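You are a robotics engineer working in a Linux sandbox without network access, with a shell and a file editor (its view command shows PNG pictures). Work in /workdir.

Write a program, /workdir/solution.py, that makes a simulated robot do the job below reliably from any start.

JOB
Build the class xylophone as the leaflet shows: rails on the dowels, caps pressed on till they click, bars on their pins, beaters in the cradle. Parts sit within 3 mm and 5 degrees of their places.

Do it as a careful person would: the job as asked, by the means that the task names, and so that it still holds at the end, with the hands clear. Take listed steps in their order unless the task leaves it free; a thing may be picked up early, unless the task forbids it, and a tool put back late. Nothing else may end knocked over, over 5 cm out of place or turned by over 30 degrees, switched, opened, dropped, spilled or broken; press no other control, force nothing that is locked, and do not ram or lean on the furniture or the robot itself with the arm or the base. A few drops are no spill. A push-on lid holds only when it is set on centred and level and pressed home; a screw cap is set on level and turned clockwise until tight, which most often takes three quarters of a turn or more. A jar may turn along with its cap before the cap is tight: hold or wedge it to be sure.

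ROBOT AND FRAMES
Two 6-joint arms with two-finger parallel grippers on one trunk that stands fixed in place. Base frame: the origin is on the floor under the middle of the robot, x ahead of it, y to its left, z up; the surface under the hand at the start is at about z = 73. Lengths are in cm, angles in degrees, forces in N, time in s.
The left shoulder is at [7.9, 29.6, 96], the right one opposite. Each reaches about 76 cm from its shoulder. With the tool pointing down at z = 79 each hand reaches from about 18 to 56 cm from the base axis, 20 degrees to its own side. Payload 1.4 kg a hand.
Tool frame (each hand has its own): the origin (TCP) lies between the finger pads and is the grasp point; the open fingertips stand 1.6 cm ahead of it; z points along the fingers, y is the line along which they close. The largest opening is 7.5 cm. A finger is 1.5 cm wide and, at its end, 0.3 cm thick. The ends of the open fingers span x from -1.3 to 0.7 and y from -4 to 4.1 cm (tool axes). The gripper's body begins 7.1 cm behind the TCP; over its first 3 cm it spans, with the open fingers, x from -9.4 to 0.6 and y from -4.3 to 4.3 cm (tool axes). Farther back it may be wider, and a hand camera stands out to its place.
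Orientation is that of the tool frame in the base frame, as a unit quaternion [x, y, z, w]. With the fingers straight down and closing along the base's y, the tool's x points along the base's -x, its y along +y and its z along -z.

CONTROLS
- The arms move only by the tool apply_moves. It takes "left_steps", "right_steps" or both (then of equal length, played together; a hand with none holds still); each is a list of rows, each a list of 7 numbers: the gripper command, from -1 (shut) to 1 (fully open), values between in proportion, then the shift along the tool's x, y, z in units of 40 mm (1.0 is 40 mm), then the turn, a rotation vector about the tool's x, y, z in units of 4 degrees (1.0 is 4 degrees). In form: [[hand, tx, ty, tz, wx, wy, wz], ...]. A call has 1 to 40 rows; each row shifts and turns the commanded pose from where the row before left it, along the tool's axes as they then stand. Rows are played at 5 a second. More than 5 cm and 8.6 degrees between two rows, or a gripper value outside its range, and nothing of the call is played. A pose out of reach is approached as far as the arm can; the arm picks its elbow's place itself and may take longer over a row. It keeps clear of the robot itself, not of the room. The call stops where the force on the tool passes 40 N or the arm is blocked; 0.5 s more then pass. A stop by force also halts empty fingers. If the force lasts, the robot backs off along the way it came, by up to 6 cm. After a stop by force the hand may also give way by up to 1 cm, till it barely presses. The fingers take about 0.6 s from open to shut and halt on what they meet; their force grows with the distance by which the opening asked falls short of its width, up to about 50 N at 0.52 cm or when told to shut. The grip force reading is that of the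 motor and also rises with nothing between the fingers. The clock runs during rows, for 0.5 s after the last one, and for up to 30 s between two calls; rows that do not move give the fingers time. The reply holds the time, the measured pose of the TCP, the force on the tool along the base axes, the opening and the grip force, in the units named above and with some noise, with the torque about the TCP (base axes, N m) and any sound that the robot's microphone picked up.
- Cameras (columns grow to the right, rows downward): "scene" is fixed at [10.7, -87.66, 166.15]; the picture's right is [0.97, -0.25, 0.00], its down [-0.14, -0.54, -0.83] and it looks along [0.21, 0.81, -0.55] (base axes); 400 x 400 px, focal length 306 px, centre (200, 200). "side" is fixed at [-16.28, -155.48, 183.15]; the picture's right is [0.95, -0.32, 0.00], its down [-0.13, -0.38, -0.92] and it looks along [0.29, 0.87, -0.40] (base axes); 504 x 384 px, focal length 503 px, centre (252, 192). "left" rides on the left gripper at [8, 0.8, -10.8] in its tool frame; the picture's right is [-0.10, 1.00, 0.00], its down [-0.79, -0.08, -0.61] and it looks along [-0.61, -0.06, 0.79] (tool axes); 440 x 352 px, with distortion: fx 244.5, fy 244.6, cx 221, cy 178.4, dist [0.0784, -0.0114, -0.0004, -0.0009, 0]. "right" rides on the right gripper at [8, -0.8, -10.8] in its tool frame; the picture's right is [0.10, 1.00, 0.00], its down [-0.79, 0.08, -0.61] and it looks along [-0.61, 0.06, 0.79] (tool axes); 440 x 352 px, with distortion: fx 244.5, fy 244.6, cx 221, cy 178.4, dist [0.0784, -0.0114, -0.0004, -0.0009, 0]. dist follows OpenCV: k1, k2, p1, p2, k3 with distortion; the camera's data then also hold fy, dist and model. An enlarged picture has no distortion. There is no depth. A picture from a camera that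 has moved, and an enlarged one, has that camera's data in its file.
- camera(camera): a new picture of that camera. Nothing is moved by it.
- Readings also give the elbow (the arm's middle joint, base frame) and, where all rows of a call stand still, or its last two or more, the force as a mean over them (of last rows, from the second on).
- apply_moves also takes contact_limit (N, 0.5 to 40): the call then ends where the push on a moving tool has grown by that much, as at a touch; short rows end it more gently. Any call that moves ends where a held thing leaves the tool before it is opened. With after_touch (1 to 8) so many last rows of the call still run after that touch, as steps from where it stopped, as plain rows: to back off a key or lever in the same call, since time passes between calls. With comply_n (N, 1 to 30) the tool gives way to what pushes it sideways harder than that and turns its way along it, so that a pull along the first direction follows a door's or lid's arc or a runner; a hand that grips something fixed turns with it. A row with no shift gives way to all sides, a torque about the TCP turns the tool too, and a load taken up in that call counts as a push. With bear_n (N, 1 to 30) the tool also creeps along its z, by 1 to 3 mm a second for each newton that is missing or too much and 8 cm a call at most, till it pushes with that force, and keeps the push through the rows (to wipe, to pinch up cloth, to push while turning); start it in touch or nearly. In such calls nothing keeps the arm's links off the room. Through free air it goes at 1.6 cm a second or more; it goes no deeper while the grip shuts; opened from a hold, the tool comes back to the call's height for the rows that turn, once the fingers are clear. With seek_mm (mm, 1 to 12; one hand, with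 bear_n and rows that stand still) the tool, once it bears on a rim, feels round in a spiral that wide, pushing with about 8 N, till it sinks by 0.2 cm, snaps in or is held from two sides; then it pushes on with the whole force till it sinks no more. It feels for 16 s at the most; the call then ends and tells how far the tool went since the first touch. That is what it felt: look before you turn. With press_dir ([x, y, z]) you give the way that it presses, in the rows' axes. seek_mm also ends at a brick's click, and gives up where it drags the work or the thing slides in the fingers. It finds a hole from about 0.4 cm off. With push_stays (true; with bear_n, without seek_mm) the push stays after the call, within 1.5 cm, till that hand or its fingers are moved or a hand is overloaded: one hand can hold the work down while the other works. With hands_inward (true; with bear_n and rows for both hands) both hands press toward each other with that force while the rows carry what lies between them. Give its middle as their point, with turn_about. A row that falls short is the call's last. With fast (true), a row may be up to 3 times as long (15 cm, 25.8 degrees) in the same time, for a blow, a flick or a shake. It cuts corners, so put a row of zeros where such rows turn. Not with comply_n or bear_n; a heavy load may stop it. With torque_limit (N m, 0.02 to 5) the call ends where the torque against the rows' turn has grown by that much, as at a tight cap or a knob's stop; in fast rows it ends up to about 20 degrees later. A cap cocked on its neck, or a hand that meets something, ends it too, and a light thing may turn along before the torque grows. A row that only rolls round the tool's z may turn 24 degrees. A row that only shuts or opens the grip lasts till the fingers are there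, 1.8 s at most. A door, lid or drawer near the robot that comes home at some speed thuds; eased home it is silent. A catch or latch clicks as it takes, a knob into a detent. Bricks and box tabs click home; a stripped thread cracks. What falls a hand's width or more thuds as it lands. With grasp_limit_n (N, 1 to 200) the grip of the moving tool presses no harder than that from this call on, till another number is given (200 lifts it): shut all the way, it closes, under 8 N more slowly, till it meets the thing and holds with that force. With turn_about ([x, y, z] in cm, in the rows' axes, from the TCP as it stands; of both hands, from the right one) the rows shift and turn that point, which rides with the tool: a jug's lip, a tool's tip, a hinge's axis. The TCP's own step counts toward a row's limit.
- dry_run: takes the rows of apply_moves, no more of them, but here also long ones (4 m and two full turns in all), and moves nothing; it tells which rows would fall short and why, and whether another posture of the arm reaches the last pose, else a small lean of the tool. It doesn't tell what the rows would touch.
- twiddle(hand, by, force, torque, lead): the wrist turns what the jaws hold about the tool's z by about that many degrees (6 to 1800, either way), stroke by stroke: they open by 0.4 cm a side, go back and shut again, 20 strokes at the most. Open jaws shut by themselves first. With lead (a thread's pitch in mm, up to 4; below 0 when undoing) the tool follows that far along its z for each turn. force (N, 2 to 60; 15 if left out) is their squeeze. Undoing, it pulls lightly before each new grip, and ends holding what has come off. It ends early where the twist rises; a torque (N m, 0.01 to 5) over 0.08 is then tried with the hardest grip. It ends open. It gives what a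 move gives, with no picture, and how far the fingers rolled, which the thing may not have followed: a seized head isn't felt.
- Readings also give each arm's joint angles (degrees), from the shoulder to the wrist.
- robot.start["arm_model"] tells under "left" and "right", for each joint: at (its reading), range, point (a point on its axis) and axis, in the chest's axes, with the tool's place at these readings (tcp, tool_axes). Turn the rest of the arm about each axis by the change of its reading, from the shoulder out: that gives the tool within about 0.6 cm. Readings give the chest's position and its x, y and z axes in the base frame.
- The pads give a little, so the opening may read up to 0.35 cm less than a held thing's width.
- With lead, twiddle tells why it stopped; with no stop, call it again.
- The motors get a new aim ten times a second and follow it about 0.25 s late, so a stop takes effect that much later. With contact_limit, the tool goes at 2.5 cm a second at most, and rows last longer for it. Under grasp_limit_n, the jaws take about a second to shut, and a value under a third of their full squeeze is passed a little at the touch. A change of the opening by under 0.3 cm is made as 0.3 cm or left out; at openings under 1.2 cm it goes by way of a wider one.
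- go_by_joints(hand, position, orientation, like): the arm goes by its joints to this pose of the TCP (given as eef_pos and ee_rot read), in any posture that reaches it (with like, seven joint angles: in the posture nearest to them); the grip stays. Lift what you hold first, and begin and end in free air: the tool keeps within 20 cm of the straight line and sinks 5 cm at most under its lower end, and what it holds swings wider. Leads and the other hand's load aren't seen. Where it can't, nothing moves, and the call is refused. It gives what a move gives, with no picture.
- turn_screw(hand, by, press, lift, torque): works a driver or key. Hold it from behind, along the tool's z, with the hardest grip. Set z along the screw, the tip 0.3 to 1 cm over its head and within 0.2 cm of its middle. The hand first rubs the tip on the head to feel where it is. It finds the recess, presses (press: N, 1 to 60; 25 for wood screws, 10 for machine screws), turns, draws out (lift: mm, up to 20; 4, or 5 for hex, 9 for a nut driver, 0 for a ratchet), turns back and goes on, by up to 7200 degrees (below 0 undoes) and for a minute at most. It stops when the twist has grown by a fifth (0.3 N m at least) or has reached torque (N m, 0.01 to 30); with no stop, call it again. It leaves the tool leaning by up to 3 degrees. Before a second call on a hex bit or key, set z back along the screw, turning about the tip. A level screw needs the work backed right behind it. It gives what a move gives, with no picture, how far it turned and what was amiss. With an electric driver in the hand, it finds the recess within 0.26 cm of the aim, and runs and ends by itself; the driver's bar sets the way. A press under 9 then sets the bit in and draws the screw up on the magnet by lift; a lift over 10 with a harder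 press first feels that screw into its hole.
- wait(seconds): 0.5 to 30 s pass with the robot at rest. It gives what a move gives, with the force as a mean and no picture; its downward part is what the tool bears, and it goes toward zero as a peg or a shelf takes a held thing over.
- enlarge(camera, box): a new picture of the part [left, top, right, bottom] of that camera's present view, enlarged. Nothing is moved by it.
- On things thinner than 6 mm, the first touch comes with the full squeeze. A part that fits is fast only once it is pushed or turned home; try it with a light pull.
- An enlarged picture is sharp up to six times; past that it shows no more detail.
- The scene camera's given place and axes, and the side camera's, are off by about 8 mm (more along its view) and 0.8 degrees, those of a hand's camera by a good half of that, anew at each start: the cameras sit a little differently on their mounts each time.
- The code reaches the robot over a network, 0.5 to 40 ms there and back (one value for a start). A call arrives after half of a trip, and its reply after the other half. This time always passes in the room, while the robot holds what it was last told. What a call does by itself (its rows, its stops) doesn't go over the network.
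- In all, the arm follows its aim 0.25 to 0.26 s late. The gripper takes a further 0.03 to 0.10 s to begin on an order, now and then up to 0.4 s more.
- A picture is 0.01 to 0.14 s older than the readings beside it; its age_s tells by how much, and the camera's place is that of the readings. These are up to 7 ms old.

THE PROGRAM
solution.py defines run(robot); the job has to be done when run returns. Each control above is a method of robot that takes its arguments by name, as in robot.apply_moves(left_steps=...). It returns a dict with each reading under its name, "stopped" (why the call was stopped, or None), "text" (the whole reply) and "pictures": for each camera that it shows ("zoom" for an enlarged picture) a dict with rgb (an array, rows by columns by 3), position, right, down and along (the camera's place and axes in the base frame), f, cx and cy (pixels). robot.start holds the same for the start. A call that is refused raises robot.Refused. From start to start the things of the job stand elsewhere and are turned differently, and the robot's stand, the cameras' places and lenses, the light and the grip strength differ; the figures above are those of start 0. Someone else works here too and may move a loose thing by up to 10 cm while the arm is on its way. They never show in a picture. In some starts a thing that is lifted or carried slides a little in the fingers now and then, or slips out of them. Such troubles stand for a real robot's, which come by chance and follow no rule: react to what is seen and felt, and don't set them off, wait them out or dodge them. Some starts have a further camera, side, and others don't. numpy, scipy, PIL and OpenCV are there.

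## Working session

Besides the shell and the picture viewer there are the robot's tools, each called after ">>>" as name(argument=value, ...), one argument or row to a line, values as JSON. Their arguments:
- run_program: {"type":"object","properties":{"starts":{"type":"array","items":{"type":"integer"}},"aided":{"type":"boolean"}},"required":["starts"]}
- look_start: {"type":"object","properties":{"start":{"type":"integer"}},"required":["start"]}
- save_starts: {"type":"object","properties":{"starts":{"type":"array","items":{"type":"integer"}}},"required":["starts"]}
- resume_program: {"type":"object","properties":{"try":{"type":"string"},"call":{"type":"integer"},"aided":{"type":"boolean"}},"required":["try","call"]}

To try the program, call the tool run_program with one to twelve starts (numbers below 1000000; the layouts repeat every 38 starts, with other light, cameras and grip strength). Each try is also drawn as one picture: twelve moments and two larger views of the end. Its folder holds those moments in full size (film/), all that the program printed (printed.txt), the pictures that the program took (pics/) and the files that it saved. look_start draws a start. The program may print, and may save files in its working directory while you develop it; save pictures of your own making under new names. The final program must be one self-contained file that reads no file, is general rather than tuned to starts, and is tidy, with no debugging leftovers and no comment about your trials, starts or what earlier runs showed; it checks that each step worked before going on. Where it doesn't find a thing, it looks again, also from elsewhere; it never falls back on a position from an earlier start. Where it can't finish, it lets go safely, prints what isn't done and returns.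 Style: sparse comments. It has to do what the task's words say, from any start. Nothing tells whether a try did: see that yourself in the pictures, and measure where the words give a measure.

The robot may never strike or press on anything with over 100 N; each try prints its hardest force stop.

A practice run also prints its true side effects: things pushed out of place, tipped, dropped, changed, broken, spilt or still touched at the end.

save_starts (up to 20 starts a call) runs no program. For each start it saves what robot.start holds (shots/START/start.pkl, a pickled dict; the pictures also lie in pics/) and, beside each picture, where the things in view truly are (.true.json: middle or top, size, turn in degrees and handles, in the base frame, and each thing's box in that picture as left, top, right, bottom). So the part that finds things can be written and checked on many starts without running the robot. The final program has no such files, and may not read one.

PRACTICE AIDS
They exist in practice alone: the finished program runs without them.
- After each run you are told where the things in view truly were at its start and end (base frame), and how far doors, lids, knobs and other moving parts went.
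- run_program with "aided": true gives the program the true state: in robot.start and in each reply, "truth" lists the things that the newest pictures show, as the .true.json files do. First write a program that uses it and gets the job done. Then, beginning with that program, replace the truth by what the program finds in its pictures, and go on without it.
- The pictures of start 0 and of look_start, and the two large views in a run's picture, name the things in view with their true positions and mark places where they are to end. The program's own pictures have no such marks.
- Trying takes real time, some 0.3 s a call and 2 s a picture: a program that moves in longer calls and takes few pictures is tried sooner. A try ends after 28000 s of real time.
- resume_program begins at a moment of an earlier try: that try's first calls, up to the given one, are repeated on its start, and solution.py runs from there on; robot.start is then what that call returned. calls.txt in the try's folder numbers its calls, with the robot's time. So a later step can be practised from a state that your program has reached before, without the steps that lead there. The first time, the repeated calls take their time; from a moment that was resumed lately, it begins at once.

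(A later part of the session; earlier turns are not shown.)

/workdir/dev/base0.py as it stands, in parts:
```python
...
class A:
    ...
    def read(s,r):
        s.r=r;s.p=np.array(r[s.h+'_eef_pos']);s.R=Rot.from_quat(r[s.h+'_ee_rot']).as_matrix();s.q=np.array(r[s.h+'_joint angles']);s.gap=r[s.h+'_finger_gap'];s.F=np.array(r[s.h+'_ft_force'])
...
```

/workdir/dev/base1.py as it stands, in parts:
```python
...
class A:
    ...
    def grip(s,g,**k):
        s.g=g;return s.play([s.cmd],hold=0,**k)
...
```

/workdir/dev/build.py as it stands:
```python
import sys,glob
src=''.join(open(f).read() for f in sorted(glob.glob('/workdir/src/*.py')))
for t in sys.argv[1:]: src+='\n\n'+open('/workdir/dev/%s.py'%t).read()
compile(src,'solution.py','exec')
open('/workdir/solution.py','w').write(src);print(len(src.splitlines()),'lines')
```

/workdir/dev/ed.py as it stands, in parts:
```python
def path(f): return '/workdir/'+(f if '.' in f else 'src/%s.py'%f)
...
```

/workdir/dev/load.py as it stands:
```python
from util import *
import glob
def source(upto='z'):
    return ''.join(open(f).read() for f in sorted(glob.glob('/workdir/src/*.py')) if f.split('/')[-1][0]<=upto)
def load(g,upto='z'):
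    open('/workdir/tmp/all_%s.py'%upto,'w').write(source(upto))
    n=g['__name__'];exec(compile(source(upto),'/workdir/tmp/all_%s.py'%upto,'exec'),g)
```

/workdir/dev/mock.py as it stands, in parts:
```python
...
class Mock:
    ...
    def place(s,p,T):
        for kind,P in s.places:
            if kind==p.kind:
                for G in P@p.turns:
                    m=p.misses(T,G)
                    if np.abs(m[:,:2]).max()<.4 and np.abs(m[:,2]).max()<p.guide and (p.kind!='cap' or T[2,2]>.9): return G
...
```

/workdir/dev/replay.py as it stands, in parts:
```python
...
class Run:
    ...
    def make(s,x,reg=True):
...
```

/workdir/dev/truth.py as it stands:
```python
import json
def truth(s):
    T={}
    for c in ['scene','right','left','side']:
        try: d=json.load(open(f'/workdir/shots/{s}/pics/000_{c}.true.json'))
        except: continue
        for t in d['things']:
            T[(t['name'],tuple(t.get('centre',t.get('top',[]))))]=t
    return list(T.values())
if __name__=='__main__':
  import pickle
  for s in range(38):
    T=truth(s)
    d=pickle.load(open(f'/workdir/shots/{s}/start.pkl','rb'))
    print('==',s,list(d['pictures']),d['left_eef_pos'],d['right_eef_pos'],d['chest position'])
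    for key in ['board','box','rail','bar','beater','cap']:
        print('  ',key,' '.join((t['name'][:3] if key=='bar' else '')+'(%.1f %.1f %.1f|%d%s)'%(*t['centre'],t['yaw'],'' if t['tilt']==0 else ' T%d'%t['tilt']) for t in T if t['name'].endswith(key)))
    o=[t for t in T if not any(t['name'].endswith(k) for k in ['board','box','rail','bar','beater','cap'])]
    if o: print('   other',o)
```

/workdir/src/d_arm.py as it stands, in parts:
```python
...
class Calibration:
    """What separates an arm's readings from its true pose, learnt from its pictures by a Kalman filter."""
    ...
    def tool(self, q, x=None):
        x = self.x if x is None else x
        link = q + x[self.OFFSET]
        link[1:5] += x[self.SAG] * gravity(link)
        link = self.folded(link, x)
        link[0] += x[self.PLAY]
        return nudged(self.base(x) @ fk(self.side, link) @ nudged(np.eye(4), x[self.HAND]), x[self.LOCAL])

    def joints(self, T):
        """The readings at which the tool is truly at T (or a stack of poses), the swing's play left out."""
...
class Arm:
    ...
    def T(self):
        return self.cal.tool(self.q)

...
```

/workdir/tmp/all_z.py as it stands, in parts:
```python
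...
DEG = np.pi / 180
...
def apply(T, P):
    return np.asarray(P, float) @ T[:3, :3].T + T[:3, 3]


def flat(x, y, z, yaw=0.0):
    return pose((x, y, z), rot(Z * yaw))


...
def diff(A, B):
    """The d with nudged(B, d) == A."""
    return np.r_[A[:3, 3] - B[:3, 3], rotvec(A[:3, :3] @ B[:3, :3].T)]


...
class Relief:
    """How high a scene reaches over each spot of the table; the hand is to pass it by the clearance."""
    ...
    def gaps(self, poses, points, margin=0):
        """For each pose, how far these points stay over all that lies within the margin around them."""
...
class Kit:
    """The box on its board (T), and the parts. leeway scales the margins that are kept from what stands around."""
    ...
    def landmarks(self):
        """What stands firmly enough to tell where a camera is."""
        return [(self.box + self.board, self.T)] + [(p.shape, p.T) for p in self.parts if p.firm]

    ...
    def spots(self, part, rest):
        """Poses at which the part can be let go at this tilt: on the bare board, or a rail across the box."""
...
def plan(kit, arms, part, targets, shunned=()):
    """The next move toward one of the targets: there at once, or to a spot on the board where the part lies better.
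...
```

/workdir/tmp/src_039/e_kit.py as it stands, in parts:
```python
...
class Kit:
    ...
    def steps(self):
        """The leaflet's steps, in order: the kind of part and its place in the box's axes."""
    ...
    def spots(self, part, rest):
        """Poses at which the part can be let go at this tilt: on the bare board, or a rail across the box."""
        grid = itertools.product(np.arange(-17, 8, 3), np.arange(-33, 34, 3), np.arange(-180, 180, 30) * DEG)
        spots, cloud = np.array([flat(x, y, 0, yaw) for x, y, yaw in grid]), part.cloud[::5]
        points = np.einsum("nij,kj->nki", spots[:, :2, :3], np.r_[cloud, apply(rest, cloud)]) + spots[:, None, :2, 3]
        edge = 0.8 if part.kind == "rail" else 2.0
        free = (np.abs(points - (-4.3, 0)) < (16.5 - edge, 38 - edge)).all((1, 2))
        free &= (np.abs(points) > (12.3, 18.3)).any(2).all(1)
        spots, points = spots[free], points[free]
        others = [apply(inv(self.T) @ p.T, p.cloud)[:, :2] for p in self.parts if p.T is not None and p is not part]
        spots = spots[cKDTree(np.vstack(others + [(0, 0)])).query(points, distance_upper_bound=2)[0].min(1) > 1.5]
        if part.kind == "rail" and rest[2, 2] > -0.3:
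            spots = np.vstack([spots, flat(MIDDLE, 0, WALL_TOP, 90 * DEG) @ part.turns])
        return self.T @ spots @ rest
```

View /workdir/tmp/a.png

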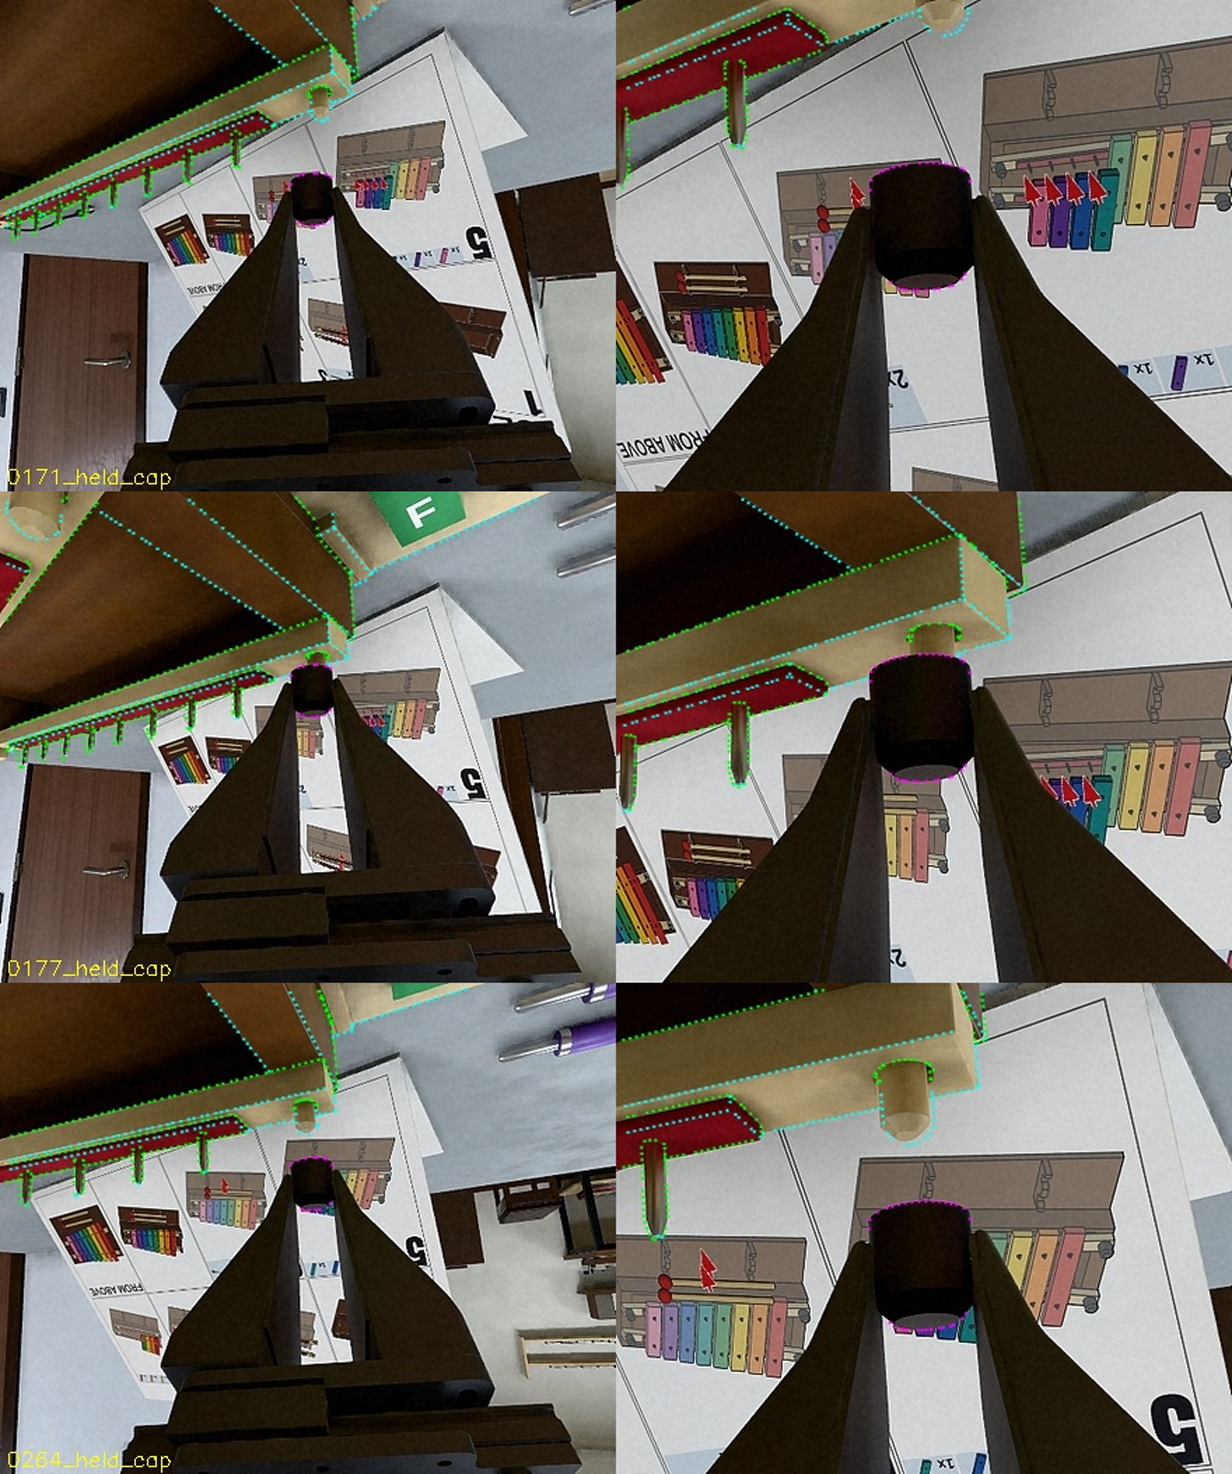

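```bash
cd /workdir && python3 - <<'E'
import cv2,glob,numpy as np
ims=[cv2.imread('/workdir/runs/039_start602/v%04d_lying_green.jpg'%c) for c in (548,556,578)]
cv2.imwrite('/workdir/tmp/a.png',np.vstack(ims))
E
```

```text
(no output)
```

View /workdir/tmp/a.png

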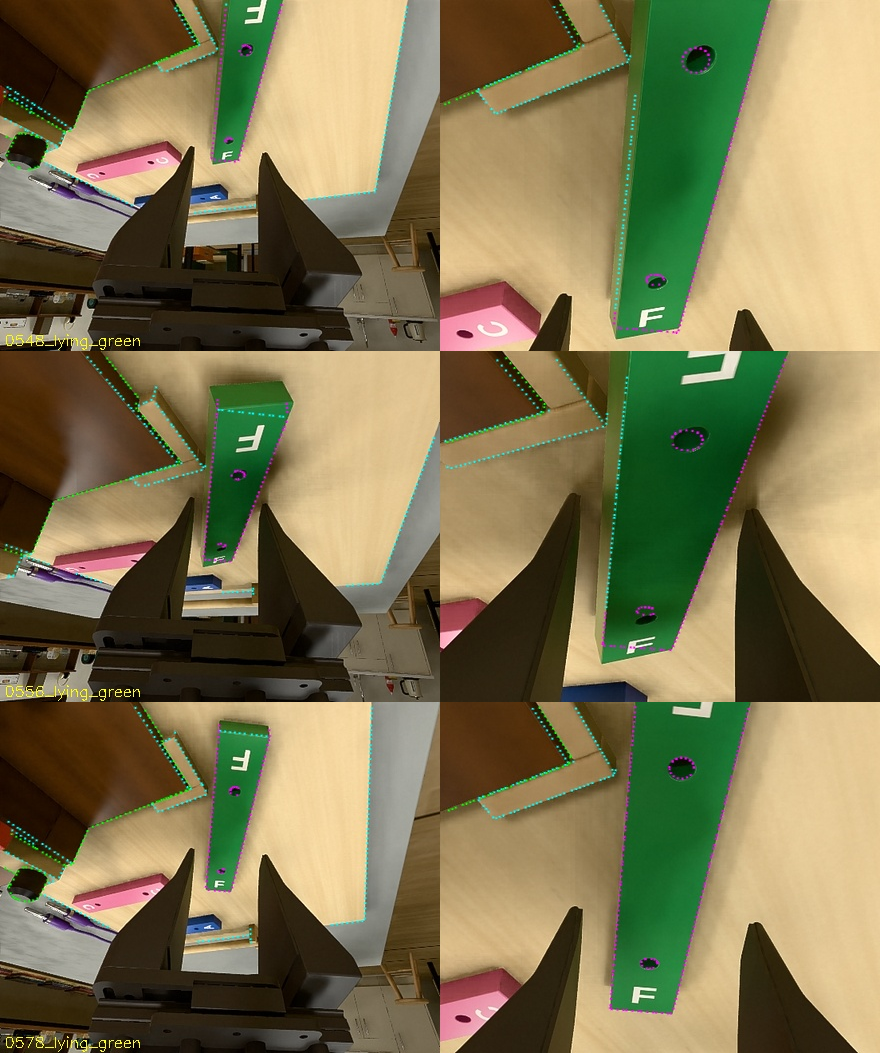

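```bash
cd /workdir && sed -n '/^def board_shape/,/^def /p;/^def surroundings/,/^def /p;/^def bar_shape/,/^def /p' src/b_model.py; cat > dev/t70.py <<'E'
import sys;sys.path.insert(0,'/workdir/dev')
from replay import *
kit=Kit();kit.T=flat(45,0,74.2);rel=Relief(kit.landmarks())
for k in (0,2,6,9,13,14):
    p=kit.parts[k]
    for lv,rests in enumerate(p.rests[:2]):
        t=time.time();S=kit.spots(p,rests[0]);t=time.time()-t
        pts=p.cloud
        out=[]
        for m in (0.1,0.3,0.5,0.7):
            g=rel.gaps(S,pts,m);out.append(int((g<-.15).sum()))
        print(p.kind,lv,len(p.cloud),len(S),'too close within .1 .3 .5 .7:',out,'%.2fs'%t)
E
python3 dev/t70.py
```

```text
def board_shape():
    """The board, with the rests for the beaters and the stops at the box's corners."""
    solids = [block((-20.8, 12.2), (-42.5, 42.5), (-BOARD_THICKNESS, 0), "wood")]
    for i, j in itertools.product((1, -1), repeat=2):
        solids += [block((7.1 * i, 7.9 * i), (y * j, (y + 0.6) * j), (0, 2.4), "wood") for y in (38.9, 40.9)]
        solids.append(block((7.1 * i, 7.9 * i), (39.5 * j, 40.9 * j), (0, 1.35), "wood"))
        solids.append(block((10.93 * i, 11.69 * i), (13.75 * j, 16.76 * j), (0, 0.7), "wood"))
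        solids.append(block((7.98 * i, 11.69 * i), (16.76 * j, 17.51 * j), (0, 0.7), "wood"))
    return solids


@functools.lru_cache
def surroundings(leeway):
def surroundings(leeway):
    """The table, and the space behind the board in which the leaflet stands."""
    leaflet = [(x + lean * z, side * (21 + leeway), z) for x, lean in ((16.5 - leeway, 0.36), (40, 0))
               for side in (1, -1) for z in (-BOARD_THICKNESS, 32)]
    return [block((-60, 60), (-90, 90), (-5, -BOARD_THICKNESS), "table"), Solid(leaflet, "paper")]


def rail_shape():
def bar_shape(i):
    half = bar_length(i) / 2
    return [block((-half, half), (-1.24, 1.24), (0, BAR_TOP), BARS[i])] + [
        hole(end * 0.553 * half, 0, z, 0.3, BARS[i]) for end in (1, -1) for z in (BAR_TOP, 0.006)]


def cap_shape():
rail 0 578 62 too close within .1 .3 .5 .7: [0, 0, 0, 0] 0.10s
rail 1 578 60 too close within .1 .3 .5 .7: [0, 0, 0, 0] 0.09s
cap 0 40 1392 too close within .1 .3 .5 .7: [0, 0, 0, 0] 0.03s
cap 1 40 1392 too close within .1 .3 .5 .7: [0, 0, 0, 0] 0.03s
red 0 180 347 too close within .1 .3 .5 .7: [1, 1, 1, 1] 0.04s
red 1 180 322 too close within .1 .3 .5 .7: [0, 0, 0, 0] 0.04s
green 0 156 403 too close within .1 .3 .5 .7: [3, 3, 3, 3] 0.04s
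green 1 156 380 too close within .1 .3 .5 .7: [0, 0, 0, 0] 0.04s
pink 0 140 527 too close within .1 .3 .5 .7: [3, 3, 3, 6] 0.04s
pink 1 140 496 too close within .1 .3 .5 .7: [0, 0, 0, 0] 0.04s
beater 0 377 195 too close within .1 .3 .5 .7: [0, 0, 0, 2] 0.06s
```

```bash
cd /workdir && python3 - <<'E'
p='src/e_kit.py';s=open(p).read()
s=s.replace('''        spots, cloud = np.array([flat(x, y, 0, yaw) for x, y, yaw in grid]), part.cloud[::5]
        points = np.einsum("nij,kj->nki", spots[:, :2, :3], np.r_[cloud, apply(rest, cloud)]) + spots[:, None, :2, 3]
''','''        spots, cloud = np.array([flat(x, y, 0, yaw) for x, y, yaw in grid]), np.r_[part.cloud, apply(rest, part.cloud)]
        points = cloud[:, :2] @ spots[:, :2, :2].transpose(0, 2, 1) + spots[:, None, :2, 3]
''')
s=s.replace("spots, points = spots[free], points[free]","spots, points = spots[free], points[free, ::3]")
open(p,'w').write(s)
E
python3 dev/t70.py; awk 'length>120' src/*.py
cat > dev/t71.py <<'E'
import sys;sys.path.insert(0,'/workdir/dev')
from replay import *
r=Run('039_start589');x=[s for s in r.snaps if s['call']==164][0];e,a,p=r.make(x)
xr=[s for s in r.snaps if s['call']<148 and s['side']<0][-1];_,b,_=r.make(xr,False)
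cap=[q for q in e.kit.parts if q.kind=='cap'][0];place=list(e.kit.steps())[2][1];targets=e.kit.T@place@cap.turns
for k in (0,1.25):
    Calibration.FOLD=k;t=time.time();m=plan(e.kit,[a,b],cap,targets);T=m.target@m.grip.pose
    print(k,m.arm.hand,'cost %.1f pitch %.0f'%(m.cost,np.arcsin(-T[2,0])/DEG),m.arm.cal.joints(T)/DEG,m.target[:3,3],'%.0fs'%(time.time()-t),diff(m.arm.cal.tool(m.arm.cal.joints(T)),T))
E
python3 dev/t71.py
```

```text
rail 0 578 62 too close within .1 .3 .5 .7: [0, 0, 0, 0] 0.22s
rail 1 578 58 too close within .1 .3 .5 .7: [0, 0, 0, 0] 0.15s
cap 0 40 1392 too close within .1 .3 .5 .7: [0, 0, 0, 0] 0.03s
cap 1 40 1392 too close within .1 .3 .5 .7: [0, 0, 0, 0] 0.03s
red 0 180 332 too close within .1 .3 .5 .7: [0, 0, 0, 0] 0.06s
red 1 180 301 too close within .1 .3 .5 .7: [0, 0, 0, 0] 0.06s
green 0 156 400 too close within .1 .3 .5 .7: [0, 0, 0, 0] 0.06s
green 1 156 371 too close within .1 .3 .5 .7: [0, 0, 0, 0] 0.05s
pink 0 140 500 too close within .1 .3 .5 .7: [0, 0, 0, 0] 0.05s
pink 1 140 454 too close within .1 .3 .5 .7: [0, 0, 0, 0] 0.05s
beater 0 377 184 too close within .1 .3 .5 .7: [0, 0, 0, 0] 0.10s
0 left cost 5.9 pitch 43 [-24.05  67.96 -45.33  30.46  -5.67  -8.28] [59.23  8.7  79.35] 3s [-0.02 -0.02 -0.01  0.    0.   -0.  ]
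1.25 left cost 6.4 pitch 45 [-24.17  66.57 -41.17  25.18  -6.05  -8.11] [59.23  8.7  79.35] 3s [-0.02 -0.02 -0.02  0.    0.   -0.  ]
```

```bash
cd /workdir && python3 dev/build.py dbg && timeout 550 python3 dev/mock.py 5 2>&1 | tail -3 | cut -c1-300; df -h /workdir | tail -1
```

```text
2071 lines
    if self.holds and self.holds.kind == "cap":
       ^^^^^^^^^^
AttributeError: 'Arm' object has no attribute 'holds'
/dev/vda        252G   12G   70G  15% /
```

```bash
cd /workdir && timeout 550 python3 dev/mock.py 5 2>&1 | tail -14 | cut -c1-200; grep -n "Arm" dev/mock.py | head
```

```text
Traceback (most recent call last):
  File "/workdir/dev/mock.py", line 94, in <module>
    k=int(sys.argv[1]);m=Mock(k);kit=m.kit
                         ~~~~^^^
  File "/workdir/dev/mock.py", line 23, in __init__
    a=Arm.__new__(Arm);a.hand=h;a.side=1 if h=='left' else -1;a.q=None;a.clicked=False;a.cal=Calibration(a.side);a.note(s.start)
                                                                                                                 ~~~~~~^^^^^^^^^
  File "/workdir/tmp/all_f.py", line 714, in note
    self.listen(reply)
    ~~~~~~~~~~~^^^^^^^
  File "/workdir/tmp/all_f.py", line 717, in listen
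    if self.holds and self.holds.kind == "cap":
       ^^^^^^^^^^
AttributeError: 'Arm' object has no attribute 'holds'
23:            a=Arm.__new__(Arm);a.hand=h;a.side=1 if h=='left' else -1;a.q=None;a.clicked=False;a.cal=Calibration(a.side);a.note(s.start)
44:        q=np.clip(a.q,aim-Arm.LAGS[1],aim-Arm.LAGS[0]);p=a.holds
```

```bash
cd /workdir && sed -i 's/a.q=None;a.clicked=False;/a.q=None;a.clicked=False;a.holds=None;/' dev/mock.py && timeout 570 python3 dev/mock.py 5 2>&1 | tail -3 | cut -c1-300
```

```text
MOCK hand hits right [47.79 -4.25 82.09] t 550.499999999993 gap 2.8855909944907157
rai@79 rai@124 cap@169 cap@210 cap@251 cap@294 red@335 set0 ora@408 yel@452 gre@497 tea@542 blu@588 pur@634 pin@680 set0 bea@753 bea@795 set2 | looks 12 real 114
not in place: []
```

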